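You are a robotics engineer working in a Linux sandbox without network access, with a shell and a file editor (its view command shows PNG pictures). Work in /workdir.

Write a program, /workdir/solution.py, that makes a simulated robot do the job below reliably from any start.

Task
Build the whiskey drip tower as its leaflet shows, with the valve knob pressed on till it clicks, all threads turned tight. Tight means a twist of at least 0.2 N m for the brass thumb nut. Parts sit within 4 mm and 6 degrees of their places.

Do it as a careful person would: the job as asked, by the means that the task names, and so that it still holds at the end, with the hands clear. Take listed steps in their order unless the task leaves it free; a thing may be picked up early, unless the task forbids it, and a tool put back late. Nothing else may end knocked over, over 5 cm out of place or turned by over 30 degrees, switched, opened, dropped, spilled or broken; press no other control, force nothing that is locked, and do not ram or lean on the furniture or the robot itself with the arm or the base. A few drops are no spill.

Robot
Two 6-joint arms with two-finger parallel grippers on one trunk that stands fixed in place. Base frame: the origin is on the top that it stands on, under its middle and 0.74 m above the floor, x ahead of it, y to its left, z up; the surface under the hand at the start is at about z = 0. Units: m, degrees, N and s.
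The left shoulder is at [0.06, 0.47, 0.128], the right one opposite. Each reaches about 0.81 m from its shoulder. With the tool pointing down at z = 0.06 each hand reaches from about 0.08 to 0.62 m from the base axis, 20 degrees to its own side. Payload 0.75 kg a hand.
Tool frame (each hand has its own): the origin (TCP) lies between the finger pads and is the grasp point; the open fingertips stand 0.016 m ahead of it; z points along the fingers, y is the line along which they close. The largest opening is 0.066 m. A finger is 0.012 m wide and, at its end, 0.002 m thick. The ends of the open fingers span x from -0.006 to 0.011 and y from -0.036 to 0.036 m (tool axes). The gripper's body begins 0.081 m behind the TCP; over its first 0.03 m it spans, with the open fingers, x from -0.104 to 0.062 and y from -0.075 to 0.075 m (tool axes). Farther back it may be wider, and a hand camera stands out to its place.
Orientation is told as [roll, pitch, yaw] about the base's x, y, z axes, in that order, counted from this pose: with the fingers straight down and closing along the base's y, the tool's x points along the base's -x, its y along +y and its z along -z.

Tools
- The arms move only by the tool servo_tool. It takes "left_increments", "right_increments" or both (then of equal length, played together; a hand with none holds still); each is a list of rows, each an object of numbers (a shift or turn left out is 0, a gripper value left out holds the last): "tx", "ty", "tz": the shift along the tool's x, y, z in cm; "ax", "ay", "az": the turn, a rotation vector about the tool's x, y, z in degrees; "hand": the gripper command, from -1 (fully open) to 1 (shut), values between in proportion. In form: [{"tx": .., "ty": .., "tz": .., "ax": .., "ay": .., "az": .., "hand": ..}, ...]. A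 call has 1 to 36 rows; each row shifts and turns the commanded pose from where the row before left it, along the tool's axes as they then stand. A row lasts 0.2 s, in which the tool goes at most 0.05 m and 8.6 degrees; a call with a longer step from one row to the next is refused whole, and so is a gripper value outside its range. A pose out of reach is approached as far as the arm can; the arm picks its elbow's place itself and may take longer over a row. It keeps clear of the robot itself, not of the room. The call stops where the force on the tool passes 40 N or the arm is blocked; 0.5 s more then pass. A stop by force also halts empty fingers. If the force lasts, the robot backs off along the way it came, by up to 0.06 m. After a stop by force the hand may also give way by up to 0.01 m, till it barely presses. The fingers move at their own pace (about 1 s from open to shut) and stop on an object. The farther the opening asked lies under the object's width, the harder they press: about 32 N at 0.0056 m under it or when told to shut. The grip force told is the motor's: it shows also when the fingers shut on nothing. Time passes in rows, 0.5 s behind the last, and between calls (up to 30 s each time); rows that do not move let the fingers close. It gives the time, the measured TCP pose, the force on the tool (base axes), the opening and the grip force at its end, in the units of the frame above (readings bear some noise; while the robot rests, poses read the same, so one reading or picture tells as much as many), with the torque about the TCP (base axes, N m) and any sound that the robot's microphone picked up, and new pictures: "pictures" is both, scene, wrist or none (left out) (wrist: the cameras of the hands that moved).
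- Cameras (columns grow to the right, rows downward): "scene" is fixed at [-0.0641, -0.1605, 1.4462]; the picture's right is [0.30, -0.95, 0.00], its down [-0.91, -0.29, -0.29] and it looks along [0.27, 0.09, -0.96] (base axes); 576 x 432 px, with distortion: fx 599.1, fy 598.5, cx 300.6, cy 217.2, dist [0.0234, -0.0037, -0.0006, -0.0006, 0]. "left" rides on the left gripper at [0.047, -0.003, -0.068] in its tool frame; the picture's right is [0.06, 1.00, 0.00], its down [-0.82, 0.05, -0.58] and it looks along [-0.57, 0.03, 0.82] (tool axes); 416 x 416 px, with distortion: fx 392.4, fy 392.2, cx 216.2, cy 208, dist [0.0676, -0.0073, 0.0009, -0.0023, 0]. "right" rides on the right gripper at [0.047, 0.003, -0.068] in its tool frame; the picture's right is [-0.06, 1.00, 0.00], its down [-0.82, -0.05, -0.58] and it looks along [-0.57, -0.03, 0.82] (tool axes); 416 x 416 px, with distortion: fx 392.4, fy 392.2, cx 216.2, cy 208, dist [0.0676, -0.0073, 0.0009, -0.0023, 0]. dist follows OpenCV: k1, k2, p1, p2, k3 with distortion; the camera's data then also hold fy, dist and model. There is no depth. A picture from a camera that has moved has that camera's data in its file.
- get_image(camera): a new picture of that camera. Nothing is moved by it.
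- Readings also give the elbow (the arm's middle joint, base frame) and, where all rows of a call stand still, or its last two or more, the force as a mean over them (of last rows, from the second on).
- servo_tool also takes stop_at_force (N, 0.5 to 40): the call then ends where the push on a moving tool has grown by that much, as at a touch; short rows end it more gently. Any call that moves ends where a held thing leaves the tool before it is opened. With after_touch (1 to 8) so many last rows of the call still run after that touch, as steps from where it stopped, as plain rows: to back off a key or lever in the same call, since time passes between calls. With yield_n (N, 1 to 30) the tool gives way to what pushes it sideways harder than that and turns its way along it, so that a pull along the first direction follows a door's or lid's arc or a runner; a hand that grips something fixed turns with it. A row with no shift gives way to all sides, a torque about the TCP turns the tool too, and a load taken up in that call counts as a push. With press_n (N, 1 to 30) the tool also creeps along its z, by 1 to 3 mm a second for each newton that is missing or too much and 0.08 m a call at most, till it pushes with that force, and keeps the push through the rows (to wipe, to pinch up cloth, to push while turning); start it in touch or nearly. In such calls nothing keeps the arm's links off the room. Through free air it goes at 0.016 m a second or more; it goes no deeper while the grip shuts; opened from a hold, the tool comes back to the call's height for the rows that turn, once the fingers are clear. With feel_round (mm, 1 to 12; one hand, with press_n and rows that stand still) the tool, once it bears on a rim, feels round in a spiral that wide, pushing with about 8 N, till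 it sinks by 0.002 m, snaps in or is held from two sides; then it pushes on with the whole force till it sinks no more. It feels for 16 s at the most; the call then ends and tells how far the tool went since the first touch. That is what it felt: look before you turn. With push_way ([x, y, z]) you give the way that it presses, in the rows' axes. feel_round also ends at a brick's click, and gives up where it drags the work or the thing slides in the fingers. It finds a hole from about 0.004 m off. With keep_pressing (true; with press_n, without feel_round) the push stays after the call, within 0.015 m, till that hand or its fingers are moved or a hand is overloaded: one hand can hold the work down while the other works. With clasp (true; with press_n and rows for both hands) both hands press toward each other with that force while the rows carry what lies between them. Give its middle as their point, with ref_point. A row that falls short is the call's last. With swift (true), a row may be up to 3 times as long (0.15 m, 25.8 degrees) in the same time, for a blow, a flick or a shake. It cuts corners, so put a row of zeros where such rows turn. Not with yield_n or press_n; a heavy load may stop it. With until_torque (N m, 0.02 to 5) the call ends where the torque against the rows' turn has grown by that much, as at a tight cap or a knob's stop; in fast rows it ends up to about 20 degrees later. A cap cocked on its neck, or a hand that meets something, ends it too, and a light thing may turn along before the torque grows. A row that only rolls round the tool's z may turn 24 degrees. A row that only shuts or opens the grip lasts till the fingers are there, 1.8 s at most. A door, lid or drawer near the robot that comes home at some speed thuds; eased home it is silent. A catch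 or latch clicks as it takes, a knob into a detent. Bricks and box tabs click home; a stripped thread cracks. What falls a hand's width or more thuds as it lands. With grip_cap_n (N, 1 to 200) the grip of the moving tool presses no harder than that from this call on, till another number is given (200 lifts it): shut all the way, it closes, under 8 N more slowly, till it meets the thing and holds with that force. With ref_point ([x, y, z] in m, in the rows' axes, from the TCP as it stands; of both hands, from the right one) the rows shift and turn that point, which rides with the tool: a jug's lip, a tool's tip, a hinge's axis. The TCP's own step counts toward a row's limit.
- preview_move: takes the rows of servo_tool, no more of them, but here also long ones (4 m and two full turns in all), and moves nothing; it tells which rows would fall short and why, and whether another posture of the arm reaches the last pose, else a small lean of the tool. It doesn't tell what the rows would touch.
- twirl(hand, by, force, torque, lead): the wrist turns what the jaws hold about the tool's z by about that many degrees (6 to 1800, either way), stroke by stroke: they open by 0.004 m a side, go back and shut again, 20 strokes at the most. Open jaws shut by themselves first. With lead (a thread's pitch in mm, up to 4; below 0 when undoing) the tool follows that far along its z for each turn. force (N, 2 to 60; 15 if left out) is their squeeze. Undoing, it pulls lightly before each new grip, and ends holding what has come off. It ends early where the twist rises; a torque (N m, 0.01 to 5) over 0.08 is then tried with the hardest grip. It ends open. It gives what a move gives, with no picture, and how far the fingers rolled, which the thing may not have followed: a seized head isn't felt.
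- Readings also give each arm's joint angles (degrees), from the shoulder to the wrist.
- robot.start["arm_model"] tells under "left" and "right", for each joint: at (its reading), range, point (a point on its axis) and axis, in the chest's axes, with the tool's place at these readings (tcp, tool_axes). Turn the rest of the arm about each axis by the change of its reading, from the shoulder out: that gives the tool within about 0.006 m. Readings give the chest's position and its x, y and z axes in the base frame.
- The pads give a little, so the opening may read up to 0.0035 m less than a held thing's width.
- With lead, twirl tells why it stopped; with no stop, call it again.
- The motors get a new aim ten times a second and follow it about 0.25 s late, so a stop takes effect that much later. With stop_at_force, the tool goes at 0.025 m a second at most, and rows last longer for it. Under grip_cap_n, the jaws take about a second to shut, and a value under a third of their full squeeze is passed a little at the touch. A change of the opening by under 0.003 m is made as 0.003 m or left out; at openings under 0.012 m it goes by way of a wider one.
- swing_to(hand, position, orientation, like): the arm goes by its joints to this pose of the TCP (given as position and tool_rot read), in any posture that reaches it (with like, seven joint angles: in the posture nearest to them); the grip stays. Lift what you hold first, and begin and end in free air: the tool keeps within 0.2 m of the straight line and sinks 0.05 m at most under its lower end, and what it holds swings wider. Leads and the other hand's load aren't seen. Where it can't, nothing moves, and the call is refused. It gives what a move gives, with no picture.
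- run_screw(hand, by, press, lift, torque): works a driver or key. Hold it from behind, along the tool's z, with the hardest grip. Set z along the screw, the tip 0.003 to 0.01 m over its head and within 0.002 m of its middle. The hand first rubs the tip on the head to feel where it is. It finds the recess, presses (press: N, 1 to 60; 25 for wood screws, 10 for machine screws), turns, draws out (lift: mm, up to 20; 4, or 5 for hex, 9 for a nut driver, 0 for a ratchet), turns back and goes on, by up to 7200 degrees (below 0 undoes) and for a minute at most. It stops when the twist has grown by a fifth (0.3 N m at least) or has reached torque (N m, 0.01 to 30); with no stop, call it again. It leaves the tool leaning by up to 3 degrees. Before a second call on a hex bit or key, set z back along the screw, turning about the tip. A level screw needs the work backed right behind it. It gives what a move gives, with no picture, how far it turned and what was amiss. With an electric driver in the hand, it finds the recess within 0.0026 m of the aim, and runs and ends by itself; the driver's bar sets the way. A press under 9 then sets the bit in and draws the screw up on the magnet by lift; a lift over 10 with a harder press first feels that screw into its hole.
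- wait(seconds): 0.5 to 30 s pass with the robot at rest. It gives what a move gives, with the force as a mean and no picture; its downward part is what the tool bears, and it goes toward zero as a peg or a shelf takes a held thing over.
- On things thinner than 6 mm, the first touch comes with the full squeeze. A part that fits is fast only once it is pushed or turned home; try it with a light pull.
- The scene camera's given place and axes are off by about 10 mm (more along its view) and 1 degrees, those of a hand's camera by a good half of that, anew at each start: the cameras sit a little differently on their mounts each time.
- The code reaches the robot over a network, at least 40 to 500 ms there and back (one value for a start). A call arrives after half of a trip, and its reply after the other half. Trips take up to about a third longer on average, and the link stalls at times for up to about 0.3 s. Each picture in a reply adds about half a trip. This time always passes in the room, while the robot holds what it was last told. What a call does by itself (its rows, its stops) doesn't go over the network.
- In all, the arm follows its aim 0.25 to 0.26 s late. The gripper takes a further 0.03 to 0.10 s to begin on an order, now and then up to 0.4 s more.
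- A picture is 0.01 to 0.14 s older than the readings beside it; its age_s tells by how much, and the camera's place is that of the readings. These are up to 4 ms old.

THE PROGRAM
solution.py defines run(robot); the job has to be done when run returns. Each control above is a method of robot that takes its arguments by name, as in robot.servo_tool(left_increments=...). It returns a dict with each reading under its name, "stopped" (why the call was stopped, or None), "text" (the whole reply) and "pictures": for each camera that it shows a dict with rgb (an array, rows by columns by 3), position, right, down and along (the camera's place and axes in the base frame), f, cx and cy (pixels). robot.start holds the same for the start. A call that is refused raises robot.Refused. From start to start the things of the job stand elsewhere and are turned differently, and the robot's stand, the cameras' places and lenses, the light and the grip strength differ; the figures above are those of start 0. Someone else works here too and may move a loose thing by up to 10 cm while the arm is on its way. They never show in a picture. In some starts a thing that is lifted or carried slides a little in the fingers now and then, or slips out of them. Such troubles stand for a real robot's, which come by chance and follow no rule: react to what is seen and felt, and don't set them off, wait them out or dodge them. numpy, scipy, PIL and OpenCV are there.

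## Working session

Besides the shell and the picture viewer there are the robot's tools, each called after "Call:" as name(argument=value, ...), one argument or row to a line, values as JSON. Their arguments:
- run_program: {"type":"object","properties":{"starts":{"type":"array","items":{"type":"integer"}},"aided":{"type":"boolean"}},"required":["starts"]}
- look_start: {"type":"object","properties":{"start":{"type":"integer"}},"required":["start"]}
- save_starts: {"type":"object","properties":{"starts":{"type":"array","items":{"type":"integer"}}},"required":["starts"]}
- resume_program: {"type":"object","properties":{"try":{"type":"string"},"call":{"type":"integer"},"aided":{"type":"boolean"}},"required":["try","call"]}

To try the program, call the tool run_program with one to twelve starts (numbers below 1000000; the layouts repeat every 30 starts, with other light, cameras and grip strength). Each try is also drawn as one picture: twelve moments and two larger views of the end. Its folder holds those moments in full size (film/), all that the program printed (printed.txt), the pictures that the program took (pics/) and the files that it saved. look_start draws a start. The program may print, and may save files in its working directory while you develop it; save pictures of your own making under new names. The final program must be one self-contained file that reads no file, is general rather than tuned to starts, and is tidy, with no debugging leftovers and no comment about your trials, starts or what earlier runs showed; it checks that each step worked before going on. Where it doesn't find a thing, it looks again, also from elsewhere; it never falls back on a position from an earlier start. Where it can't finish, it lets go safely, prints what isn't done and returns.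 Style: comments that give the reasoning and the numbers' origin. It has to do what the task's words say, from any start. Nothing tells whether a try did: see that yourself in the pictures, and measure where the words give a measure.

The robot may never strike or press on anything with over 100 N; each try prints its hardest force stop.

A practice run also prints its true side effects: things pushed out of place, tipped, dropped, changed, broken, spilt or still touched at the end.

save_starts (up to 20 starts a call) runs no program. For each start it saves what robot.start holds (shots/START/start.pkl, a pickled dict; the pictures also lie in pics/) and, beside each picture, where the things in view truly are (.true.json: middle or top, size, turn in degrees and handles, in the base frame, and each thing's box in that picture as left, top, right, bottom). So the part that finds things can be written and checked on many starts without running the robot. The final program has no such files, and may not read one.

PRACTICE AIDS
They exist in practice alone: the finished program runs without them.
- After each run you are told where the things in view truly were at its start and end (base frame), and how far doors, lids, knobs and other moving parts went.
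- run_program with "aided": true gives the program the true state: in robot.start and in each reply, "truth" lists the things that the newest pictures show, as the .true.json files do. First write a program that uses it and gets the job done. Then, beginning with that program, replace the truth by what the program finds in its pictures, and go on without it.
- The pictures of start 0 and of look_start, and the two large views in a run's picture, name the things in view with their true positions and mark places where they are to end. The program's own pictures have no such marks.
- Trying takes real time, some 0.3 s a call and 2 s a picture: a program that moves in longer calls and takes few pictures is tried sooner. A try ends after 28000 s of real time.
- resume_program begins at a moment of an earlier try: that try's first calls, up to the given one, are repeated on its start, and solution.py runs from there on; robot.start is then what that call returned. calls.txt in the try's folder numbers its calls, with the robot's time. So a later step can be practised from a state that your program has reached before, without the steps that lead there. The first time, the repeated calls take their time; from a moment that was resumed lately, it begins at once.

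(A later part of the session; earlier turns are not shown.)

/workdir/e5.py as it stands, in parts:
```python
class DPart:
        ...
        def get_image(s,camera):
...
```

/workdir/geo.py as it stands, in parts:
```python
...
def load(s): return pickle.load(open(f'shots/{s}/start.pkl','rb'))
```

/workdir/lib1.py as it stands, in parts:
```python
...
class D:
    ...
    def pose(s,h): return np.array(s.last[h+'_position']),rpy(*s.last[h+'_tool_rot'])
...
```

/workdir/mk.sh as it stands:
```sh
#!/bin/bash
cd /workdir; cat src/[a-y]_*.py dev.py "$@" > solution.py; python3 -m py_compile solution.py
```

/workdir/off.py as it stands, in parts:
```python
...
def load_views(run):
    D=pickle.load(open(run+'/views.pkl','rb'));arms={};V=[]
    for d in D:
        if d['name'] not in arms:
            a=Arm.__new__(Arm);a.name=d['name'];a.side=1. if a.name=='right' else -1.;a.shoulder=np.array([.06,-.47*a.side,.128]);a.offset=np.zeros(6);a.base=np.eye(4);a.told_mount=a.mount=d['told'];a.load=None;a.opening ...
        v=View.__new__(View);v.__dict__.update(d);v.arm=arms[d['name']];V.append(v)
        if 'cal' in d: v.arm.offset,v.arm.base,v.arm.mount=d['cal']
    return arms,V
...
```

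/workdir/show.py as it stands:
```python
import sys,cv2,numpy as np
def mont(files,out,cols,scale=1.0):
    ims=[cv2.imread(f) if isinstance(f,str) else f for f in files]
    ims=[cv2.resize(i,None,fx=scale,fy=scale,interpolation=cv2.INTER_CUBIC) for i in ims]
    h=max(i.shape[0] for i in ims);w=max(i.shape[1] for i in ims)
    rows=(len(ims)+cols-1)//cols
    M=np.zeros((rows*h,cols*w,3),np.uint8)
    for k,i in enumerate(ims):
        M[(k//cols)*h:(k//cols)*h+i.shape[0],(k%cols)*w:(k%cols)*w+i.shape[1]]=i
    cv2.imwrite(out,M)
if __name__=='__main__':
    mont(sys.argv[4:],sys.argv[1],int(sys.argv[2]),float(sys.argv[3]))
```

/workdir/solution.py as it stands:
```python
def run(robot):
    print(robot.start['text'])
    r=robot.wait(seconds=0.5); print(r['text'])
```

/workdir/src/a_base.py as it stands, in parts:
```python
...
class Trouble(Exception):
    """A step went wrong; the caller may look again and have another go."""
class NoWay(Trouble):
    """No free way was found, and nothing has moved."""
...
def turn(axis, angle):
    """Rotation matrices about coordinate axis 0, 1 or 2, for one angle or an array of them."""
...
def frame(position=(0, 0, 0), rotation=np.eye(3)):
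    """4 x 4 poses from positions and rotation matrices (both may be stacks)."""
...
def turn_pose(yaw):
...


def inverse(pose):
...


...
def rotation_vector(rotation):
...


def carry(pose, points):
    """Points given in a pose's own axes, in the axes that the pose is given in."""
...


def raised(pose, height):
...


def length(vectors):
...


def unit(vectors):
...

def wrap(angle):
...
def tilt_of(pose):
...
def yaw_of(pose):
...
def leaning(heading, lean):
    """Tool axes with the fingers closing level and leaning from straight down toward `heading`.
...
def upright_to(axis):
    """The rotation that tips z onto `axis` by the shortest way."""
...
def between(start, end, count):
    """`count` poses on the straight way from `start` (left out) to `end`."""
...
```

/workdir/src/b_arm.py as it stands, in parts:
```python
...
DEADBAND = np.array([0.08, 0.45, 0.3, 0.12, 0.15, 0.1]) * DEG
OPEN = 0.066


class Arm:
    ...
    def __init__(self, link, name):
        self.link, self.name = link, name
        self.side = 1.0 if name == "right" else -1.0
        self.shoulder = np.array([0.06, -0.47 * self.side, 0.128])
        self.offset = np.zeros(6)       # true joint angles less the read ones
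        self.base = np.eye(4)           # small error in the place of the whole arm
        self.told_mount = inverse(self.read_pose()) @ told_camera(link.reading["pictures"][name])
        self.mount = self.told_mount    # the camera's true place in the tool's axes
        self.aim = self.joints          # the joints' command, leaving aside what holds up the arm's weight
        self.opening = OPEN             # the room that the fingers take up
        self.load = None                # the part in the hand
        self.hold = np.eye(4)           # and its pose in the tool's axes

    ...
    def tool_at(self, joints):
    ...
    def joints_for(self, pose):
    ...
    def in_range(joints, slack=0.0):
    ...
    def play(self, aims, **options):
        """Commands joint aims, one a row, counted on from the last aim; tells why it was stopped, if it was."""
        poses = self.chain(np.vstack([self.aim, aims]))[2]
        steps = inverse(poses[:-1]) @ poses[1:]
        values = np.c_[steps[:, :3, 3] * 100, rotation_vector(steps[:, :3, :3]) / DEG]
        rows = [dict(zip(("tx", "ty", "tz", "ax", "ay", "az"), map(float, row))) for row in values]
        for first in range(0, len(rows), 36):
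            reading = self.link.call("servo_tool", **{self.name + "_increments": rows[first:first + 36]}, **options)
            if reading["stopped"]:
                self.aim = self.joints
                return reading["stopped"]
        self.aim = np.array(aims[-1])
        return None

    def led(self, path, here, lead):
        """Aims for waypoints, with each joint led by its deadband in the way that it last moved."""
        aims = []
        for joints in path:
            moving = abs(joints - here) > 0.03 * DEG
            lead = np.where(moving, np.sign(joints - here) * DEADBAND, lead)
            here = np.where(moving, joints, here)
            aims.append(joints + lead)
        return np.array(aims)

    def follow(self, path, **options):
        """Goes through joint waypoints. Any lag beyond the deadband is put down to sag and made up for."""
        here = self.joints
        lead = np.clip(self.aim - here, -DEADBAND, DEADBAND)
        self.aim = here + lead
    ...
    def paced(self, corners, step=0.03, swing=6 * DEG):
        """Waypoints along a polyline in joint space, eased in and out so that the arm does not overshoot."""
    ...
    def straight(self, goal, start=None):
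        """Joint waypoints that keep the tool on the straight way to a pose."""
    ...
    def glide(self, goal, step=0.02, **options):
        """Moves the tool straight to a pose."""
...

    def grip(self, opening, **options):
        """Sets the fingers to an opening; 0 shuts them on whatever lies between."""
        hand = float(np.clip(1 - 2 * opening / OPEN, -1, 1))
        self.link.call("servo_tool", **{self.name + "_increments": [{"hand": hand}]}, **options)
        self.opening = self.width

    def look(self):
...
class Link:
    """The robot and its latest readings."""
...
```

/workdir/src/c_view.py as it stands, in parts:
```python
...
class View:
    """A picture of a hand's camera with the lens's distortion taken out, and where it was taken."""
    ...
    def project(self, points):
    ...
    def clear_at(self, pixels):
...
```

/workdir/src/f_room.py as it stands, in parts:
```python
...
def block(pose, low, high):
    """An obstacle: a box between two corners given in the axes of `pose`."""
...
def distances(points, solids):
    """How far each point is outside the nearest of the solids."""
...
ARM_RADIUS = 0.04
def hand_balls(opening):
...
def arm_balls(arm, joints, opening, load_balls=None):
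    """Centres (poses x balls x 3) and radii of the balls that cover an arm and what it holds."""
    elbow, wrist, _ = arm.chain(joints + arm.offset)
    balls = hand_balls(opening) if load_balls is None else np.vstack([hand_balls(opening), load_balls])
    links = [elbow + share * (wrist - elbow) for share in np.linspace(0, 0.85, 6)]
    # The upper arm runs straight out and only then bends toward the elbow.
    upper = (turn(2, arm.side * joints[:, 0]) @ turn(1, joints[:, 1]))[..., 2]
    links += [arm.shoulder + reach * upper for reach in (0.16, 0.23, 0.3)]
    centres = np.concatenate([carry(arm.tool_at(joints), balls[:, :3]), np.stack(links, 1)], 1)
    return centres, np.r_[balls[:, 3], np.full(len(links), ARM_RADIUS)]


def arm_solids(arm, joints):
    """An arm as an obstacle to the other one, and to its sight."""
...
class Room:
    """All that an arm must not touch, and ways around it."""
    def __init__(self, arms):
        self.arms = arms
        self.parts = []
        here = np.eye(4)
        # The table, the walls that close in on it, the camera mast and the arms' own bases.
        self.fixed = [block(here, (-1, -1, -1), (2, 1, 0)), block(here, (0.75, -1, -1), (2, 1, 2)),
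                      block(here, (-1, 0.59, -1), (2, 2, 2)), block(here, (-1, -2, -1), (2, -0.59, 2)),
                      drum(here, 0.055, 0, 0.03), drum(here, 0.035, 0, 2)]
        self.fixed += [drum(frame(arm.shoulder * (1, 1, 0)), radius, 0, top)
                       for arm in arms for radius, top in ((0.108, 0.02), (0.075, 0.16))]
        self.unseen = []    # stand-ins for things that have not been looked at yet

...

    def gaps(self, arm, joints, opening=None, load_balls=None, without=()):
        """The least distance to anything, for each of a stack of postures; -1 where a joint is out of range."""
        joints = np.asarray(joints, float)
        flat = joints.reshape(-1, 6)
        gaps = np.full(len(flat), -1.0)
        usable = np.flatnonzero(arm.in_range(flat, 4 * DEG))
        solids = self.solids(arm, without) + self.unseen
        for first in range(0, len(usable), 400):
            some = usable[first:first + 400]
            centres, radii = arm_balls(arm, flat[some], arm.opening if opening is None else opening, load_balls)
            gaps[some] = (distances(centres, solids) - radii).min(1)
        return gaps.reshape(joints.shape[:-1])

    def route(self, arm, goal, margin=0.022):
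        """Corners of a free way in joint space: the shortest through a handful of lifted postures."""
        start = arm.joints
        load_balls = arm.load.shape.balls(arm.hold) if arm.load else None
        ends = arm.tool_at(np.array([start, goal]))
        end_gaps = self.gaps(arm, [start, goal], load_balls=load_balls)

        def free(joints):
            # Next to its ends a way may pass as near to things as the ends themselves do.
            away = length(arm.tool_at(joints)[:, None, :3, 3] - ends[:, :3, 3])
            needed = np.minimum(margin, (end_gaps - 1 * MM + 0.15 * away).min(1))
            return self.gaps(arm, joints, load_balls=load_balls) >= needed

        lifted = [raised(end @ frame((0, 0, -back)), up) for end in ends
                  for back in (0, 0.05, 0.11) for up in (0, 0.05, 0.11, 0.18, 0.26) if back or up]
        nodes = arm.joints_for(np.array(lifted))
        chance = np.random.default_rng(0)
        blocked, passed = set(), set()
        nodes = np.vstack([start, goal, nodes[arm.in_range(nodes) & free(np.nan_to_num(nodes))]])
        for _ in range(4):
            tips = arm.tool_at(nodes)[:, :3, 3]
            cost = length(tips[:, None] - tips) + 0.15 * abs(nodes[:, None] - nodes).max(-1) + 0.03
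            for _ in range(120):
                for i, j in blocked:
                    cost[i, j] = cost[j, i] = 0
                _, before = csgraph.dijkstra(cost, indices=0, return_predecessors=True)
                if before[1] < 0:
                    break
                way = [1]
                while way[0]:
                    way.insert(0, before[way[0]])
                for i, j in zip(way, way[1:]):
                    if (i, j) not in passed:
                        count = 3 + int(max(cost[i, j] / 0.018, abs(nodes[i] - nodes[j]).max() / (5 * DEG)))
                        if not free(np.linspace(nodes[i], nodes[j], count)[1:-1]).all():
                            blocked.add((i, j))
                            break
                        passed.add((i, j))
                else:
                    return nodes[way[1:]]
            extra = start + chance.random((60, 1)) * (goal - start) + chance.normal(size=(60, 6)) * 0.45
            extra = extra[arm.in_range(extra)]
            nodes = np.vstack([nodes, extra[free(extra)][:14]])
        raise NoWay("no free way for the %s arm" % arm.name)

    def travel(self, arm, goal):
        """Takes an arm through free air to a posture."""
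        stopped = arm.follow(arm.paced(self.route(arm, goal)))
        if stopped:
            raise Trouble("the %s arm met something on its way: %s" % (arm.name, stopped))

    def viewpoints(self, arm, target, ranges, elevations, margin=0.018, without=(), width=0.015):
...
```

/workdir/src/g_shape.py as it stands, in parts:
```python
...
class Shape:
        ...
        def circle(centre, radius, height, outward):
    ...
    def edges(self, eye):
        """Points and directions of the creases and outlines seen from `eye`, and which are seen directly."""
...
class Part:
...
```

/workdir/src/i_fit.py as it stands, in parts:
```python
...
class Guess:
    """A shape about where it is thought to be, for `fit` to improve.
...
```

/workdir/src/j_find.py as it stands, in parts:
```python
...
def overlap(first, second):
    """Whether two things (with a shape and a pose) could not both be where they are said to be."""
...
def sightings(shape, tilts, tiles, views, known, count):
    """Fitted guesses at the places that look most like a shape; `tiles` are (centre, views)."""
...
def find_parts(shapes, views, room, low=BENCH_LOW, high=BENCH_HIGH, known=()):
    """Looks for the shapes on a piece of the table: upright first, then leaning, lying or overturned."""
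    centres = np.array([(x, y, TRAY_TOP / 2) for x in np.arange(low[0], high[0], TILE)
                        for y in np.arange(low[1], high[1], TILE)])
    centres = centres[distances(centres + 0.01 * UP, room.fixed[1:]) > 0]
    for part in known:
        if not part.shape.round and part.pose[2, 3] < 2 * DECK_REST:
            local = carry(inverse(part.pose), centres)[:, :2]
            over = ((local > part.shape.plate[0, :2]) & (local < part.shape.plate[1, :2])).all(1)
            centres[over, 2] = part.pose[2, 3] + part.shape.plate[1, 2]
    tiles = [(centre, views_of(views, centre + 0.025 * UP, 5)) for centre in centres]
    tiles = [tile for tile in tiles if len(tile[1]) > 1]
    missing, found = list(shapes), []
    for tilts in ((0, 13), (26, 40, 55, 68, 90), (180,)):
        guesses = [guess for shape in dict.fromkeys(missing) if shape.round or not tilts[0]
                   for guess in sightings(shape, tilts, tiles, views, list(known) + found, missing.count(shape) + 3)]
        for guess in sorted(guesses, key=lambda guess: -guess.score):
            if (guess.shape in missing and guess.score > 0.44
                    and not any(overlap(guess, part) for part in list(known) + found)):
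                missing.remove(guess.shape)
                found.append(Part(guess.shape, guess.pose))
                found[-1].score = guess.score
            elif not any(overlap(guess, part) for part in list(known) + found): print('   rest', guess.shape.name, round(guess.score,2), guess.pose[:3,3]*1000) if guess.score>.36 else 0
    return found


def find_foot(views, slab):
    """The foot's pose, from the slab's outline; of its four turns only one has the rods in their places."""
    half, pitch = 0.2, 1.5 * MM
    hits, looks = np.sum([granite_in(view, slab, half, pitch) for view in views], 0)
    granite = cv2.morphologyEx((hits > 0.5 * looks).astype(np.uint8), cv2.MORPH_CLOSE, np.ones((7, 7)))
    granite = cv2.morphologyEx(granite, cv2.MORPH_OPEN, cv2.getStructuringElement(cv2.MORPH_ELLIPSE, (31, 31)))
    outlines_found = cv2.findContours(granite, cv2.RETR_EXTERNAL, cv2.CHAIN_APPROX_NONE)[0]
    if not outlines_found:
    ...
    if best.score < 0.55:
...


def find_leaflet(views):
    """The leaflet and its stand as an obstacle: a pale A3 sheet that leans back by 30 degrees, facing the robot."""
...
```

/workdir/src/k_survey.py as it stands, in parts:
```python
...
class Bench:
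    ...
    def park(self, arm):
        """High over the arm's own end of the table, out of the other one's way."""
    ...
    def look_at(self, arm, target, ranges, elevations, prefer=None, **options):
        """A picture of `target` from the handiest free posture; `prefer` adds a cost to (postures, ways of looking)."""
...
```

```bash
cd /workdir; python3 - <<'EOF'
p='/workdir/src/j_find.py';s=open(p).read()
a=s.index('    missing, found = list(shapes), []');b=s.index('def find_foot')
s=s[:a]+'''    missing, found, guesses = list(shapes), [], []
    # A fair match is taken only once no other way of lying has given a good one.
    for tilts, enough in (((0, 13), 0.5), ((26, 40, 55, 68, 90), 0.5), ((180,), 0.39)):
        guesses += [guess for shape in dict.fromkeys(missing) if shape.round or not tilts[0]
                    for guess in sightings(shape, tilts, tiles, views, list(known) + found, missing.count(shape) + 3)]
        for guess in sorted(guesses, key=lambda guess: -guess.score):
            if (guess.shape in missing and guess.score > enough
                    and not any(overlap(guess, part) for part in list(known) + found)):
                missing.remove(guess.shape)
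                found.append(Part(guess.shape, guess.pose))
    return found


'''+s[b:]
open(p,'w').write(s)

p='/workdir/src/f_room.py';s=open(p).read()
s=s.replace('''    return centres, np.r_[balls[:, 3], np.full(len(links), ARM_RADIUS)]''','''    return centres, np.r_[balls[:, 3], [ARM_RADIUS] * 5, 0.035, 0.045, 0.05, 0.055]''')
s=s.replace("block(here, (-1, 0.59, -1), (2, 2, 2)), block(here, (-1, -2, -1), (2, -0.59, 2)),","block(here, (-1, 0.62, -1), (2, 2, 2)), block(here, (-1, -2, -1), (2, -0.58, 2)),")
a=s.index('    def gaps(');b=s.index('    def route(')
s=s[:a]+'''    def ball_gaps(self, arm, joints, opening=None, load_balls=None, without=()):
        """How far each ball of an arm is from anything, for a stack of postures; -1 where a joint is out of range."""
        joints = np.asarray(joints, float)
        flat = joints.reshape(-1, 6)
        opening = arm.opening if opening is None else opening
        gaps = np.full((len(flat), len(arm_balls(arm, np.zeros((1, 6)), opening, load_balls)[1])), -1.0)
        usable = np.flatnonzero(arm.in_range(flat, 4 * DEG))
        solids = self.solids(arm, without) + self.unseen
        for first in range(0, len(usable), 400):
            some = usable[first:first + 400]
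            centres, radii = arm_balls(arm, flat[some], opening, load_balls)
            gaps[some] = distances(centres, solids) - radii
        return gaps.reshape(joints.shape[:-1] + (-1,))

    def gaps(self, arm, joints, **options):
        return self.ball_gaps(arm, joints, **options).min(-1)

    def crowding(self, arm, joints, opening, without=()):
        """A cost for working in each of a stack of postures: near 0 in the open, infinite where it cannot be done."""
        gaps = self.ball_gaps(arm, joints, opening, without=without)
        # The fingertips are placed to a millimetre or so; the rest of the hand and the arm are known less well.
        needed = np.full(gaps.shape[-1], 12 * MM)
        balls = hand_balls(opening)
        needed[:len(balls)] = 1 * MM + 0.025 * length(balls[:, ::2][:, :2] - (0, 0.016))
        ease = np.maximum(gaps / needed, 0)
        spare = np.minimum(joints - JOINT_LOW, JOINT_HIGH - joints)
        cost = np.exp(0.7 * (1 - ease)).max(-1) + 0.1 * np.exp(0.7 * (1 - ease)).sum(-1)
        cost = cost + np.exp(-np.maximum(spare, 0) / (7 * DEG)).sum(-1)
        return np.where((ease.min(-1) >= 1) & arm.in_range(joints), cost, np.inf)

'''+s[b:]
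open(p,'w').write(s)
EOF
cat > src/m_plan.py <<'EOF'


# ---------------------------------------------------------------- choosing a grasp

class Grasp:
    """A way to hold a part: the pads close on `width` at `point` (part's axes, mm), `ahead` of the TCP."""

    def __init__(self, point, heading, lean, width, ahead, cost=0.0):
        self.tool = frame(np.array(point) * MM, leaning(heading * DEG, lean * DEG)) @ frame((0, 0, -ahead * MM))
        self.width, self.lean, self.cost = width * MM, lean, cost
        self.opening = min(OPEN, self.width + 0.016)


def grasps(*grips, steepest=80):
    """Grasps at all leans for grips given as (point, heading, width, ahead, cost)."""
    leans = [side * lean for lean in (8, 16, 24, 31, 38, 44, 50, 57, 64, 72, 80) for side in (1, -1) if lean <= steepest]
    return [Grasp(point, heading, lean, width, ahead, cost)
            for point, heading, width, ahead, cost in grips for lean in leans]


def across(width, height, ahead, cost=0.0):
    return (0, 0, height), 0, width, ahead, cost


# Squat parts go between the very fingertips, whose lowest corner is then about 8 mm under the given height.
# A deck is taken by the web between its big hole and an edge.
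GRASPS = {
    FLASK: grasps(across(29.6, 63, 10), across(56, 24, 9, 1)),
    SHORT: grasps(across(16, 76, 6), across(16, 62, 6, 0.2), across(16, 46, 6, 0.6)),
    LONG: grasps(across(16, 96, 6), across(16, 80, 6), across(16, 62, 6, 0.2), across(16, 46, 6, 0.6)),
    DECK: grasps(*[(point, heading + back, width, 13, 0) for back in (0, 180) for point, heading, width in (
        ((0, -39.3, 7), 0, 29.4), ((0, 46.8, 7), 0, 44.4), ((46.3, 0, 7), 90, 43.4), ((-46.3, 0, 7), 90, 43.4))],
        steepest=50),
    JAR: grasps(across(58, 61, 9), across(58, 48, 8, 0.2)),
    FILTER: grasps(across(12, 69, 9), across(12, 58, 8, 0.3)),
    BASKET: grasps(across(49.4, 49.5, 11)),
    SPREADER: grasps(across(24, 13.5, 12)),
    NUT: grasps(across(25.6, 10.5, 11)),
    TANK: grasps(across(58, 72, 9), across(58, 58, 8, 0.2)),
    VALVE: grasps(across(12, 74, 9)),
    LID: grasps(across(58, 13.5, 11)),
    KNOB: grasps(across(22, 10.5, 11)),
}
SPINS = turn_pose(np.arange(0, 360, 10) * DEG)


def tools_at(pose, shape, choices):
    """Tool poses (grasps x turns) for a part at a pose; a round part may be taken from any side."""
    spins = SPINS if shape.round else SPINS[:1]
    return pose @ spins @ np.array([grasp.tool for grasp in choices])[:, None]


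def course_cost(room, arm, courses, openings, without, cost=None):
    """The worst crowding over several stacks of tool poses (grasps x turns), skipping what is ruled out already."""
    joints = [arm.joints_for(tools) for tools in courses]
    cost = np.zeros(joints[0].shape[:-1]) if cost is None else cost.copy()
    for before, after in zip(joints[:1] + joints, joints):
        cost[~arm.in_range(after) | (abs(after - before).max(-1) > 70 * DEG)] = np.inf
    for postures in joints:
        for opening in np.unique(openings):
            left = np.isfinite(cost) & (openings == opening)[:, None]
            if left.any():
                cost[left] = np.maximum(cost[left], room.crowding(arm, postures[left], opening, without))
    return cost


def pick_costs(room, arm, part, choices, lift):
    tools = tools_at(part.pose, part.shape, choices)
    openings = np.array([grasp.opening for grasp in choices])
    cost = course_cost(room, arm, [tools, tools @ frame((0, 0, -0.02)), tools @ frame((0, 0, -0.045))], openings, [part])
    return tools, course_cost(room, arm, [tools, raised(tools, lift / 2), raised(tools, lift)], openings, [part], cost)


def place_costs(room, arm, part, choices, seat, entry, fall=0.0):
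    tools = tools_at(seat, part.shape, choices)
    widths = np.array([grasp.width for grasp in choices])
    top = entry + 0.025
    heights = np.linspace(fall, top, 2 + int((top - fall) / 0.015))
    cost = course_cost(room, arm, [raised(tools, fall)], np.minimum(widths + 8 * MM, OPEN), [part])
    return tools, course_cost(room, arm, [raised(tools, height) for height in heights], widths, [part], cost)
EOF
cat > fake.py <<'EOF'
from off import *
import json
def truth(s): return json.load(open('shots/%d/pics/000_scene.true.json'%s))['things']
class FArm(Arm):
    def __init__(s,name):
        s.name=name;s.side=1. if name=='right' else -1.;s.shoulder=np.array([.06,-.47*s.side,.128]);s.offset=np.zeros(6);s.base=np.eye(4);s.load=None;s.opening=OPEN;s.hold=np.eye(4)
        al=np.array([-.57,-.03*s.side,.82]);r=np.array([-.06*s.side,1,0]);al=unit(al);r=unit(r-al*(r@al))
        s.mount=s.told_mount=frame((.047,.003*s.side,-.068),np.c_[r,np.cross(al,r),al])
        s.q=s.joints_for(frame((0.33, -0.41 * s.side, 0.33), leaning(math.pi, -10 * DEG)))
    joints=property(lambda s:s.q)
def layout(s):
    rng=np.random.default_rng(s);T=truth(s);arms=[FArm('left'),FArm('right')];room=Room(arms);P=[]
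    for t in T:
        sh=[x for x in [FOOT,VALVE]+KIT if x.name==t['name']][0];c=np.array(t['centre'])
        R=turn(2,t['yaw']*DEG)@turn(1,t.get('tilt',0)*DEG)
        P.append(Part(sh,frame(c,R)@frame(-sh.middle-(0 if sh.round else sh.plate.mean(0)*(1,1,0)))))
    def of(sh): return [p for p in P if p.shape is sh]
    foot=of(FOOT)[0]
    if not of(VALVE): P.append(Part(VALVE,frame((.49,-.27,.0115))))
    v=of(VALVE)[0].pose[:3,3]
    for dy in (0,.1): P.append(Part(STAND,frame((v[0]-.1,v[1]+dy,.008))))
    c=frame((v[0]+.062,foot.pose[1,3]+.01,0))
    room.fixed+=[block(c@frame(rotation=turn(1,30*DEG)),(-.006,-.218,-.02),(.06,.218,.305))]
    room.parts=P
    for sh in dict.fromkeys(KIT):
        if sh is HELD_VALVE: continue
        while len(of(sh))<KIT.count(sh):
            p=np.array([rng.uniform(.05,.68),rng.uniform(.0,.52) if sh is NUT else rng.uniform(-.5,.05),0])
            if distances(p[None]+(0,0,.015),[x for x in room.solids(arms[0])[1:]])[0]>sh.radius+.012 and distances(p[None]+(0,0,.024),[x for x in room.solids(arms[0])[1:]])[0]>sh.radius+.012: P.append(Part(sh,frame(p)))
    return arms,room,foot,of
STEPS=[(FLASK,0,18,24)]+[(SHORT,i,18,250) for i in (1,2,3)]+[(DECK,0,106,250),(JAR,0,92,114),(FILTER,0,118,162),(BASKET,0,122,196),(SPREADER,0,178,196)]+[(LONG,i,114,250) for i in (1,2,3)]+[(DECK,0,222,250)]+[(NUT,i,230,250) for i in (1,2,3)]+[(TANK,0,208,230),(VALVE,0,225,290),(LID,0,283,316),(KNOB,0,306,316)]
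if __name__=='__main__':
  for s in map(int,sys.argv[1:]):
    arms,room,foot,of=layout(s);o='';t=time.time()
    for sh,i,z,e in STEPS:
        seat=foot.pose@frame(np.array([*([(0,0)]+ROD_PLACES)[i],z])*MM);G=GRASPS[sh];best=(np.inf,);canplace=canpick=''
        loose=[p for p in of(sh) if not p.fitted]
        for arm in arms:
          picks=[pick_costs(room,arm,p,G,.04)[1].min(1) for p in loose]
          if np.isfinite(picks).any(): canpick+=arm.name[0]
          for fall in (0,.02,.05,.1):
            if fall>(e-z)*MM: break
            pl=place_costs(room,arm,loose[0],G,seat,(e-z)*MM,fall)[1].min(1)
            if np.isfinite(pl).any() and fall==0: canplace+=arm.name[0]
            for p,pk in zip(loose,picks):
                c=pk+pl+[g.cost for g in G]+fall*100
                if c.min()<best[0]: best=(c.min(),arm,G[c.argmin()],p,fall)
            if best[0]<fall*100+2: break
        p=best[3] if np.isfinite(best[0]) else loose[0]
        o+=' %s:'%sh.name.split()[-1][:4]+('%s%d%s'%(best[1].name[0],best[2].lean,'/F%d'%(best[4]*1000) if best[4] else '') if np.isfinite(best[0]) else 'XX(%s>%s)'%(canpick,canplace))
        p.pose=seat;p.fitted=True
    print(s,(foot.pose[:2,3]*1000).round(),round(yaw_of(foot.pose)/DEG),o,'%.0fs'%(time.time()-t),flush=True)
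EOF
timeout 500 python3 fake.py 0 1 2 3 4 5 6 7 > /tmp/a.txt & timeout 500 python3 fake.py 8 9 10 11 12 13 17 20 22; wait; cat /tmp/a.txt
```

```text
8 [376.  17.] -77  flas:r-64 spac:l-72 spac:l-64 spac:l-64 deck:l44 jar:r-80 filt:r-64 bask:r-72 spre:r-24 spac:l-80 spac:l-80 spac:l-72 deck:l-31 nut:l-31 nut:l-8 nut:l-31 tank:l-44 rod:r-57/F20 lid:r-50/F20 knob:r-44 14s
9 [225.   2.] 2  flas:r-64 spac:l-72 spac:l-72 spac:l57 deck:l44 jar:l-72 filt:r16 bask:r8 spre:r16 spac:l-80 spac:l-80 spac:l-72 deck:l-24 nut:l-8 nut:l-16 nut:l-24 tank:r57 rod:r-57/F20 lid:r-31/F20 knob:XX(>lr) 14s
10 [376.  17.] -92  flas:r-72 spac:l-72 spac:l-72 spac:l-72 deck:l44 jar:l-80 filt:r-57 bask:r-72 spre:r-57 spac:l-80 spac:l-80 spac:l-72 deck:l-38 nut:l-31 nut:l-8 nut:l31 tank:r57 rod:r-57/F20 lid:l-44/F20 knob:r-44 14s
11 [393.  15.] 13  flas:l-72 spac:l-72 spac:l-72 spac:l-80 deck:l44 jar:l-64 filt:r-64 bask:r-72 spre:r38 spac:l-80 spac:l-80 spac:l-50 deck:l-44 nut:l-16 nut:l-31 nut:l-38 tank:r-50 rod:r-57/F20 lid:r-50/F20 knob:r-44 14s
12 [418.   3.] 100  flas:r-72 spac:l-64 spac:r-64 spac:l-72 deck:l-50 jar:r-72 filt:r-64 bask:r-64 spre:r-50 spac:l-80 spac:r64 spac:l-72 deck:XX(l>lr) nut:l-31 nut:l-50 nut:l-24 tank:l-50 rod:r-64/F20 lid:r-50/F20 knob:r-50 12s
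13 [243.   2.] 79  flas:r-64 spac:l-72 spac:r-64 spac:l-64 deck:l-50 jar:l-64 filt:r-72 bask:r8 spre:r16 spac:l-80 spac:l-44 spac:l-72 deck:l-24 nut:l8 nut:l-31 nut:l-8 tank:r-50 rod:r-64/F20 lid:r-38/F20 knob:XX(>lr) 12s
17 [429. -49.] -92  flas:r-64 spac:r-72 spac:l-72 spac:l-72 deck:l-44/F100 jar:r-16 filt:r-64 bask:r-72 spre:r-24 spac:r-80 spac:l-80 spac:l-80 deck:l-50 nut:l-50 nut:l-31 nut:l-50 tank:r57 rod:r-50/F20 lid:r-44/F20 knob:r-44 13s
20 [396.   5.] -85  flas:r-64 spac:l-72 spac:l-72 spac:l-72 deck:l44 jar:r-80 filt:r-64 bask:r-72 spre:r-24 spac:l-80 spac:l-80 spac:l-72 deck:l-38 nut:l-38 nut:l-16 nut:l-38 tank:r57 rod:r-57/F20 lid:r-44/F20 knob:r-44 14s
22 [244.  -8.] 1  flas:r-72 spac:l-72 spac:l-72 spac:l57 deck:l44 jar:r-80 filt:r-80 bask:r8 spre:r24 spac:l-80 spac:l-80 spac:l-72 deck:l-31 nut:l8 nut:l24 nut:l31 tank:r-31 rod:r50/F20 lid:r-38/F20 knob:r-31 13s
0 [402.  13.] -86  flas:r-64 spac:l-72 spac:l-72 spac:l-64 deck:l44 jar:r-80 filt:l-64 bask:r-72 spre:r-24 spac:l-80 spac:l-80 spac:l-72 deck:l-38 nut:l-38 nut:l-16 nut:XX(>lr) tank:r-57 rod:r-57/F20 lid:r-50/F20 knob:r-44 14s
1 [365. -59.] 89  flas:r-64 spac:l-64 spac:r50 spac:l-72 deck:l-50 jar:r-72 filt:r16 bask:r-64 spre:r16 spac:l-80 spac:r-50 spac:l-80 deck:l-31 nut:l-31 nut:l-50 nut:l-31 tank:r-57 rod:r-57/F20 lid:r-31/F20 knob:r-31 15s
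2 [364.  -7.] -94  flas:r-64 spac:l-72 spac:l-72 spac:l-57 deck:l44 jar:l-80 filt:r-57 bask:r-72 spre:r24 spac:l-80 spac:l-80 spac:l-72 deck:l-38 nut:l-38 nut:l-16 nut:l-31 tank:r57 rod:r-57/F20 lid:r-44/F20 knob:r-38 14s
3 [370.  10.] -90  flas:r-64 spac:l-72 spac:l-72 spac:l-57 deck:l44 jar:r-80 filt:r-64 bask:r-72 spre:r-24 spac:l-80 spac:l-80 spac:l-72 deck:l-38 nut:l-31 nut:l-8 nut:l-31 tank:r-57 rod:r-57/F20 lid:r-44/F20 knob:r-44 14s
4 [344.   3.] -80  flas:r-64 spac:l-72 spac:l57 spac:l57 deck:l-50 jar:r-80 filt:r57 bask:r-24/F20 spre:r-16 spac:l-80 spac:l-72 spac:l64 deck:l-24 nut:l-31 nut:l31 nut:XX(>lr) tank:r57 rod:r-57/F20 lid:r-44/F20 knob:r-38 12s
5 [373.   8.] -106  flas:r-64 spac:l-72 spac:l-64 spac:l57 deck:l50 jar:l-80 filt:r-64 bask:r-72 spre:l-16 spac:l-80 spac:l-80 spac:l-72 deck:l-38 nut:l-38 nut:l-16 nut:l-31 tank:r-44 rod:r-57/F20 lid:r-44/F20 knob:r-44 13s
6 [406.  15.] -77  flas:l-64 spac:l-72 spac:l-72 spac:l-64 deck:l44 jar:r-80 filt:r57 bask:r-72 spre:r-24 spac:l-80 spac:l-80 spac:l-72 deck:l-38 nut:l-31 nut:l-16 nut:l-38 tank:r80 rod:r-64/F20 lid:r-50/F20 knob:r-50 12s
7 [364.  11.] -87  flas:r-64 spac:l-72 spac:l57 spac:l44 deck:l44 jar:r-16 filt:r-64 bask:r-72 spre:r38 spac:l-80 spac:l-72 spac:l64 deck:l-38 nut:l-31 nut:l-8 nut:l-31 tank:r-44 rod:r-57/F20 lid:r-44/F20 knob:XX(>lr) 14s
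```

```bash
cd /workdir; python3 - <<'EOF'
p='/workdir/src/b_arm.py';s=open(p).read()
s=s.replace('''    def grip(self, opening, **options):''','''    def arrive(self, goal, way, tolerance=0.3 * MM):
        """Brings the tool to rest at a pose, ready to go on along `way`.

        Friction stops a joint short by an amount that is hard to foresee but the same each time after the same
        run-up. So the run-up is repeated, with the aim trimmed by what was missed.
        """
        end, start = self.joints_for(np.array([goal, frame(-0.014 * way) @ goal]))
        if not self.in_range(np.array([start, end]), 3 * DEG).all():
            raise NoWay("the %s arm cannot get there" % self.name)
        sense = np.where(end > start, 1, -1)
        first = start - sense * np.maximum(RUN_UP - abs(end - start), 0)
        ramp = np.array([first, first, (first + start) / 2, start, (start + end) / 2, end])
        stopped = self.follow(self.paced([first], 0.02))
        trim = sense * DEADBAND
        for _ in range(5):
            stopped = stopped or self.play(ramp + trim - np.outer([2, 0, 0, 0, 0, 0], sense * DEADBAND))
            if stopped:
                raise Trouble("the %s hand met something: %s" % (self.name, stopped))
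            miss = goal[:3, 3] - self.tool[:3, 3]
            say('      arrive', miss / MM, (end - self.joints) / DEG) #D
            if length(miss - way * (miss @ way)) < tolerance and abs(miss @ way) < 4 * tolerance:
                break
            trim = trim + 0.85 * (end - self.joints)
        self.goal, self.sense = goal, sense

    def go_on(self, goal, step=0.012, **options):
        """Goes straight on from the last arrival with the same trim; tells how far the tool is left short."""
        size = max(length(goal[:3, 3] - self.goal[:3, 3]) / step,
                   length(rotation_vector(self.goal[:3, :3].T @ goal[:3, :3])) / (5 * DEG))
        path = self.joints_for(np.r_[self.goal[None], between(self.goal, goal, 1 + int(size))])
        if not self.in_range(path, 4 * DEG).all():
            raise NoWay("the %s arm cannot go on" % self.name)
        lead = self.sense * DEADBAND
        aims = self.led(path[1:], path[0], lead)
        stopped = self.play(aims + (self.aim - path[0] - lead), **options)
        self.goal, self.sense = (self.tool if stopped else goal), np.sign(aims[-1] - path[-1])
        say('      go_on', (goal[:3, 3] - self.tool[:3, 3]) / MM, 'F', self.force, stopped or '') #D
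        return goal[:3, 3] - self.tool[:3, 3]

    def grip(self, opening, **options):''')
s=s.replace('''OPEN = 0.066
''','''RUN_UP = np.array([0.6, 1.6, 1.4, 0.9, 1.0, 0.8]) * DEG     # enough to take each joint out of its sticking
OPEN = 0.066
''')
s=s.replace('''        self.opening = OPEN  ''','''        self.goal, self.sense = None, None      # the last pose arrived at, and the way each joint came to it
        self.opening = OPEN  ''')
open(p,'w').write(s)

p='/workdir/src/f_room.py';s=open(p).read()
s=s.replace('''    def route(self, arm, goal, margin=0.022):
        """Corners of a free way in joint space: the shortest through a handful of lifted postures."""
        start = arm.joints
''','''    def route(self, arm, start, goal, margin):
        """Corners of a free way in joint space: the shortest through a handful of lifted postures."""
''')
s=s.replace('''        lifted = [raised(end @ frame((0, 0, -back)), up) for end in ends
                  for back in (0, 0.05, 0.11) for up in (0, 0.05, 0.11, 0.18, 0.26) if back or up]
''','''        lifted = [raised(end @ frame((0, 0, -back)), up) for end in ends
                  for back in (0, 0.05, 0.11) for up in (0, 0.03, 0.06, 0.11, 0.18, 0.26) if back or up]
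        lifted += [frame(up * UP - back * unit(end[:3, 2] * (1, 1, 0))) @ end for end in ends
                   for back in (0.05, 0.11) for up in (0.01, 0.03, 0.06, 0.11)]
''')
s=s.replace('''                        count = 3 + int(max(cost[i, j] / 0.018, abs(nodes[i] - nodes[j]).max() / (5 * DEG)))''','''                        count = 3 + int(max(cost[i, j] / max(margin, 0.008), abs(nodes[i] - nodes[j]).max() / (4 * DEG)))''')
s=s.replace('''        raise NoWay("no free way for the %s arm" % arm.name)

    def travel(self, arm, goal):
        """Takes an arm through free air to a posture."""
        stopped = arm.follow(arm.paced(self.route(arm, goal)))
        if stopped:
            raise Trouble("the %s arm met something on its way: %s" % (arm.name, stopped))
''','''        return None

    def travel(self, arm, goal):
        """Takes an arm through free air to a posture; a narrow way is taken slowly, with a stop at each corner."""
        for margin in (0.022, 0.011, 0.005):
            corners = self.route(arm, arm.joints, goal, margin)
            if corners is not None:
                break
        else:
            raise NoWay("no free way for the %s arm" % arm.name)
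        say('      travel', arm.name, len(corners), margin) if margin < 0.02 else 0 #D
        for leg in corners[:, None] if arm.load or margin < 0.02 else [corners]:
            stopped = arm.follow(arm.paced(leg, min(1.4 * margin + 0.005, 0.03)))
            if stopped:
                raise Trouble("the %s arm met something on its way: %s" % (arm.name, stopped))
''')
open(p,'w').write(s)

p='/workdir/src/m_plan.py';s=open(p).read()
s=s.replace("across(12, 74, 9)","across(12, 77, 10)").replace("across(58, 13.5, 11)","across(58, 16.5, 12)")
s=s.replace('''    return [Grasp(point, heading, lean, width, ahead, cost)''','''    return [Grasp(point, heading, lean, width, ahead, cost + ((abs(lean) - 45) / 35) ** 2)''')
open(p,'w').write(s)
EOF
cat > src/n_act.py <<'EOF'


# ---------------------------------------------------------------- taking and fitting parts

HOVER = 6 * MM      # how far over the first possible touch a part is lined up


class Step:
    """Where a part goes: on or into `onto`, at `spot` (mm, the foot's axes), first meeting it with its underside at
    the height `entry`."""

    def __init__(self, shape, onto, spot, height, entry):
        self.shape, self.onto = shape, onto
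        self.spot, self.entry = np.array([*spot, height]) * MM, (entry - height) * MM


def stood_up(pose, pivot):
    """The pose turned upright about one of its points, by the shortest way."""
    point = carry(pose, pivot)
    return frame(point, upright_to(pose[:3, 2]).T) @ frame(-point) @ pose


class Fitter(Bench):
    def hiding(self, *shown):
        """What may stand between a camera and the given parts."""
        solids = [solid for part in self.room.parts if part not in shown and not part.shape.glassy
                  and all(part is not arm.load for arm in self.arms) for solid in part.shape.solids(part.pose)]
        return solids + [solid for arm in self.arms if arm.load for solid in arm_solids(arm, arm.joints)[:6]]

    def seat_of(self, step):
        return self.foot.pose @ frame(step.spot)

    def choose(self, step):
        """The part, arm and grasp that suit a step best, with the tool's poses at the start and at the seat."""
        loose = [part for part in self.room.parts if part.shape is step.shape and not part.fitted]
        choices, options = GRASPS[step.shape], []
        for fall in (0, 0.015, 0.035):
            for arm in self.arms:
                places, place = place_costs(self.room, arm, loose[0], choices, self.seat_of(step), step.entry, fall)
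                for part in loose if np.isfinite(place).any() else ():
                    picks, pick = pick_costs(self.room, arm, part, choices, 0.04)
                    cost = pick.min(1) + place.min(1) + [grasp.cost for grasp in choices]
                    best = cost.argmin()
                    options.append((cost[best], part, arm, choices[best], picks[best, pick[best].argmin()],
                                    places[best, place[best].argmin()], fall))
            if options and np.isfinite(min(option[0] for option in options)):
                return min(options, key=lambda option: option[0])[1:]
        raise NoWay("no grasp suits the %s" % step.shape.name)

    def watch(self, arm, point, across, without, ranges=(0.13, 0.18, 0.24), elevations=(8, 20, 35, 50)):
        """A close picture of a point, as nearly square to the direction `across` as can be."""
        def prefer(postures, sights):
            eyes = (arm.tool_at(postures) @ arm.mount)[:, :3, 3]
            return 2.5 * (sights @ across) ** 2 + 1.5 * sights[:, 2] ** 2 + 5 * length(eyes - point)
        return self.look_at(arm, point, ranges, elevations, prefer, without=without, margin=0.015)

    def refit(self, part, views, shift=3 * MM, twist=6 * DEG):
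        guess = fit([Guess(part.shape, part.pose, shift, twist, hiding=self.hiding(part))], views)[0]
        say('   refit', part.shape.name, (guess.pose[:3, 3] - part.pose[:3, 3]) / MM, 'z %.1f' % (guess.pose[2, 3] / MM), 'tilt %.1f' % (tilt_of(guess.pose) / DEG), 'score %.2f' % guess.score) #D
        shot('refit', views, [guess]) #D
        part.pose = stood_up(guess.pose, part.shape.middle) if tilt_of(guess.pose) < 3.5 * DEG else guess.pose
        return guess.score

    def pick(self, arm, part, grasp, tool):
        grip_point = carry(tool, (0, 0, 0.01))
        sight = (tool @ arm.mount)[:3, 2]
        first = self.look_at(arm, part.middle, (0.2, 0.25), (45, 60, 75), without=[part],
                             prefer=lambda _, sights: 3 * (sights @ sight - 0.7) ** 2)
        views = [first] if first else []
        arm.grip(grasp.opening)
        relative = inverse(part.pose) @ tool
        if views:
            self.refit(part, views, 2 * MM, 4 * DEG)
        self.room.travel(arm, arm.joints_for(part.pose @ relative @ frame((0, 0, -0.055))))
        self.refit(part, views + [arm.look()])
        tool = part.pose @ relative
        arm.arrive(tool @ frame((0, 0, -0.035)), tool[:3, 2], 0.7 * MM)
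        arm.go_on(tool)
        arm.grip(0)
        say('   gripped', arm.width / MM, arm.link.reading[arm.name + '_grip_force'], (arm.tool[:3, 3] - tool[:3, 3]) / MM) #D
        hold = inverse(arm.tool) @ part.pose
        hold[1, 3] = inverse(relative)[1, 3]
        arm.load, arm.hold = part, hold
        arm.glide(raised(arm.tool, 0.04))
        self.in_hand(arm, [arm.look()])

    def in_hand(self, arm, views):
        tool = views[0].tool
        guess = fit([Guess(arm.load.shape, tool @ arm.hold, (1.5 * MM, 1 * MM, 1.5 * MM), (DEG, 3 * DEG, DEG),
                           tool[:3, :3])], views)[0]
        change = inverse(tool) @ guess.pose @ inverse(arm.hold)
        say('   in hand', (inverse(tool) @ guess.pose)[:3, 3] / MM - arm.hold[:3, 3] / MM, rotation_vector(change[:3, :3]) / DEG, 'score %.2f' % guess.score) #D
        shot('hand', views, [guess]) #D
        arm.hold = inverse(tool) @ guess.pose

    def tool_over(self, arm, seat, near):
        """The tool's pose with its load at `seat`; a round load is turned so that the tool stands about as in `near`."""
        if arm.load.shape.round:
            wanted = (inverse(seat) @ near)[:3, 1]
            got = inverse(arm.hold)[:3, 1]
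            seat = seat @ turn_pose(math.atan2(wanted[1], wanted[0]) - math.atan2(got[1], got[0]))
        return seat @ inverse(arm.hold)

    def measure(self, arm, step, seat):
        """Finds the load and what it goes onto in the same two pictures, and gives the seat as this arm finds it."""
        onto = [part for part in self.room.parts if part.shape is step.onto and part.fitted][-1]
        point = seat[:3, 3] + step.entry * UP
        own = arm.look()
        across = unit((point - own.eye) * (1, 1, 0) + 0.02 * arm.tool[:3, 2] * (1, 1, 0))
        other = self.watch(self.other(arm), point + 0.008 * UP, across, [arm.load] + [part for part in self.room.parts if part.shape.glassy])
        views = [own] + ([other] if other else [])
        tool, load = own.tool, arm.load
        held = Guess(load.shape, tool @ arm.hold, 1.5 * MM, 2 * DEG, hiding=self.hiding(load))
        cover = [] if load.shape.glassy else load.shape.solids(held.pose)
        target = Guess(onto.shape, seat @ inverse(self.seat_of(step)) @ onto.pose, (2 * MM, 2 * MM, 1 * MM), 0.2 * DEG,
                       hiding=self.hiding(onto) + cover, focus=(point, 0.045 if load.shape.round else 0.1))
        fit([held, target], views, slack=[0, 2 * MM][:len(views)])
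        found = target.pose @ inverse(onto.pose) @ self.seat_of(step)
        arm.hold = inverse(tool) @ held.pose
        say('   measure: load-entry', (held.pose[:3, 3] - carry(found, step.entry * UP)) / MM, 'tilt', held.pose[:2, 2] / DEG, 'seat moved', (found[:3, 3] - seat[:3, 3]) / MM, 'scores %.2f %.2f' % (held.score, target.score), len(views), 'yaw %.2f' % (wrap(yaw_of(held.pose) - yaw_of(found)) / DEG)) #D
        shot('measure', views, [held, target], point) #D
        return found

    def let_go(self, arm, grasp):
        part = arm.load
        part.pose = arm.tool @ arm.hold
        arm.grip(min(OPEN, grasp.width + 0.008))
        arm.load = None
        tool = arm.tool
        ways = [-tool[:3, 2], UP, unit(UP - tool[:3, 2]), -unit(tool[:3, 2] * (1, 1, 0))]
        paths = [arm.straight(frame(0.04 * way) @ tool) for way in ways]
        cost = [self.room.crowding(arm, path, arm.opening, [part])[1:].max() for path in paths]
        arm.glide(frame(0.04 * ways[np.argmin(cost)]) @ tool, 0.012)


STEPS = ([Step(FLASK, FOOT, (0, 0), 18, 24)] + [Step(SHORT, FOOT, rod, 18, 250) for rod in ROD_PLACES]
         + [Step(DECK, FOOT, (0, 0), 106, 250), Step(JAR, DECK, (0, 0), 92, 114), Step(FILTER, JAR, (0, 0), 118, 162),
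            Step(BASKET, FILTER, (0, 0), 122, 196), Step(SPREADER, FILTER, (0, 0), 178, 196)]
         + [Step(LONG, FOOT, rod, 114, 250) for rod in ROD_PLACES] + [Step(DECK, FOOT, (0, 0), 222, 250)]
         + [Step(NUT, FOOT, rod, 230, 250) for rod in ROD_PLACES]
         + [Step(TANK, DECK, (0, 0), 208, 230), Step(VALVE, TANK, (0, 0), 225, 290), Step(LID, VALVE, (0, 0), 283, 316),
            Step(KNOB, VALVE, (0, 0), 306, 316)])
EOF
cat > dev.py <<'EOF'
import pickle,sys,time,os,glob
_f=open('log.txt','w')
def say(*a): print(*a,file=_f,flush=True)
np.set_printoptions(precision=2,suppress=True,linewidth=220)
VIEWS=[];_n=[0]
def vplain(v): return dict({k:x for k,x in v.__dict__.items() if k in('focal','centre','size','rgb','joints','opening','tool','pose')},name=v.arm.name,told=v.arm.told_mount,cal=(v.arm.offset,v.arm.base,v.arm.mount))
def vdump(v,tag=''): VIEWS.append((v,tag))
def vsave():
    if VIEWS: pickle.dump([dict(vplain(v),tag=t) for v,t in VIEWS],open('views.pkl','wb'))
def shot(tag,views,guesses,point=None):
    _n[0]+=1;ims=[];os.makedirs('dbg',exist_ok=True)
    for v in views:
        im=cv2.resize(v.rgb[...,::-1],None,fx=2,fy=2,interpolation=cv2.INTER_CUBIC)
        for g,col in zip(guesses,((0,255,0),(255,0,255),(255,255,0))):
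            p,_,d=g.shape.edges(carry(inverse(g.pose),v.eye));p=carry(g.pose,p[d])
            if g.focus: p=p[length(p-g.focus[0])<g.focus[1]]
            uv=v.project(p)
            for x,y in uv[v.clear_at(uv)]: cv2.circle(im,(int(2*x+1),int(2*y+1)),1,col,-1)
        c=np.clip(2*v.project(carry(guesses[0].pose,guesses[0].shape.middle) if point is None else point),250,582)
        ims.append(cv2.getRectSubPix(im,(500,500),tuple(map(float,c))))
    if ims: cv2.imwrite('dbg/%03d_%s.jpg'%(_n[0],tag),np.hstack(ims))
    say('      [%d]'%_n[0])
    pickle.dump(([vplain(v) for v in views],[(g.shape.name,g.pose) for g in guesses]),open('dbg/%03d.pkl'%_n[0],'wb'))
SHAPES={s.name:s for s in globals().values() if isinstance(s,Shape)}
class _P(pickle.Pickler):
    def persistent_id(self,o): return o.name if isinstance(o,Shape) else 'LINK' if isinstance(o,Link) else None
def keep(b,tag,**extra):
    t=b.link.reading['t'];_P(open('ck_%s_%.1f.pkl'%(tag,t),'wb')).dump((b,extra));say('== keep',tag,t,'cpu %.0f'%time.process_time())
def restore(robot):
    link=Link(robot);s=os.getcwd().split('_start')[-1]
    class U(pickle.Unpickler):
        def persistent_load(self,k): return link if k=='LINK' else SHAPES[k]
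        def find_class(self,m,n): return globals()[n] if n in globals() and m.startswith('<') else super().find_class(m,n)
    f=sorted(glob.glob('../*_start%s/ck_*_%.1f.pkl'%(s,robot.start['t'])))
    if f: say('restore',f[-1]);return U(open(f[-1],'rb')).load()
def run(robot):
    import types
    m=sys.modules.setdefault(__name__,types.ModuleType(__name__));m.__dict__.update({k:v for k,v in globals().items() if isinstance(v,type)})
    try: run1(robot)
    except Exception:
        import traceback;say(traceback.format_exc())
    vsave()
EOF
cat >> off.py <<'EOF'
def say(*a): pass
def shot(*a): pass
EOF
cat > e8.py <<'EOF'
def from_dump(robot):
    s=os.getcwd().split('_start')[-1];run=glob.glob('../01[34]_start'+s)[-1]
    D=pickle.load(open(run+'/views.pkl','rb'));cal={d['name']:d for d in D}
    robot.start['pictures']={n:robot.get_image(camera=n)['pictures'][n] for n in('left','right')}
    b=Fitter(robot);V=[]
    for a in b.arms: a.offset,a.base,a.mount=cal[a.name]['cal'];a.told_mount=cal[a.name]['told']
    for d in D:
        v=View.__new__(View);v.__dict__.update(d);v.arm=b.arms[d['name']=='right'];V.append(v)
    b.room.parts=[Part(SHAPES[n],p) for n,p in pickle.load(open(run+'/parts.pkl','rb'))];b.foot=b.room.parts[0];b.foot.fitted=True
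    b.room.fixed+=find_leaflet(V)
    for p in b.room.parts:
        if p.shape is HELD_VALVE: p.shape=VALVE;p.pose=p.pose@frame((0,0,.003))
        if tilt_of(p.pose)<3*DEG or p.shape in(NUT,KNOB): p.pose=stood_up(p.pose,p.shape.middle)
    return b
def do(b,k):
    step=STEPS[k];part,arm,grasp,pick,place,fall=b.choose(step)
    say('STEP',k,part.shape.name,arm.name,grasp.lean,'fall',fall,'at',part.pose[:3,3]*1000)
    b.park(b.other(arm))
    b.pick(arm,part,grasp,pick);seat=b.seat_of(step)
    b.room.travel(arm,arm.joints_for(raised(b.tool_over(arm,seat,place),step.entry+.02)))
    for i in range(2):
        arm.arrive(raised(b.tool_over(arm,seat,place),step.entry+HOVER+(.006 if i==0 else 0)),-UP,(1 if i==0 else .3)*MM)
        seat=b.measure(arm,step,seat)
    goal=b.tool_over(arm,seat,place)
    arm.arrive(raised(goal,step.entry+HOVER),-UP)
    keep(b,'hover%d'%k,arm=arm,goal=goal,grasp=grasp)
    h=step.entry-.006
    while True:
        h=max(h,fall-.002);m=arm.go_on(raised(goal,h))
        if h<=fall-.002: break
        if m[2]<-.004: raise Trouble('blocked')
        h-=.012 if step.entry-h<.025 else .04
    b.let_go(arm,grasp);part.pose=b.seat_of(step);part.fitted=True
    b.park(b.other(arm))
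    keep(b,'done%d'%k)
def run1(robot):
    b=from_dump(robot)
    for k in range(2): do(b,k)
EOF
./mk.sh e8.py; tail -1 runs/014_start7/calls.txt
```

```text
111 247.0 s servo_tool
```

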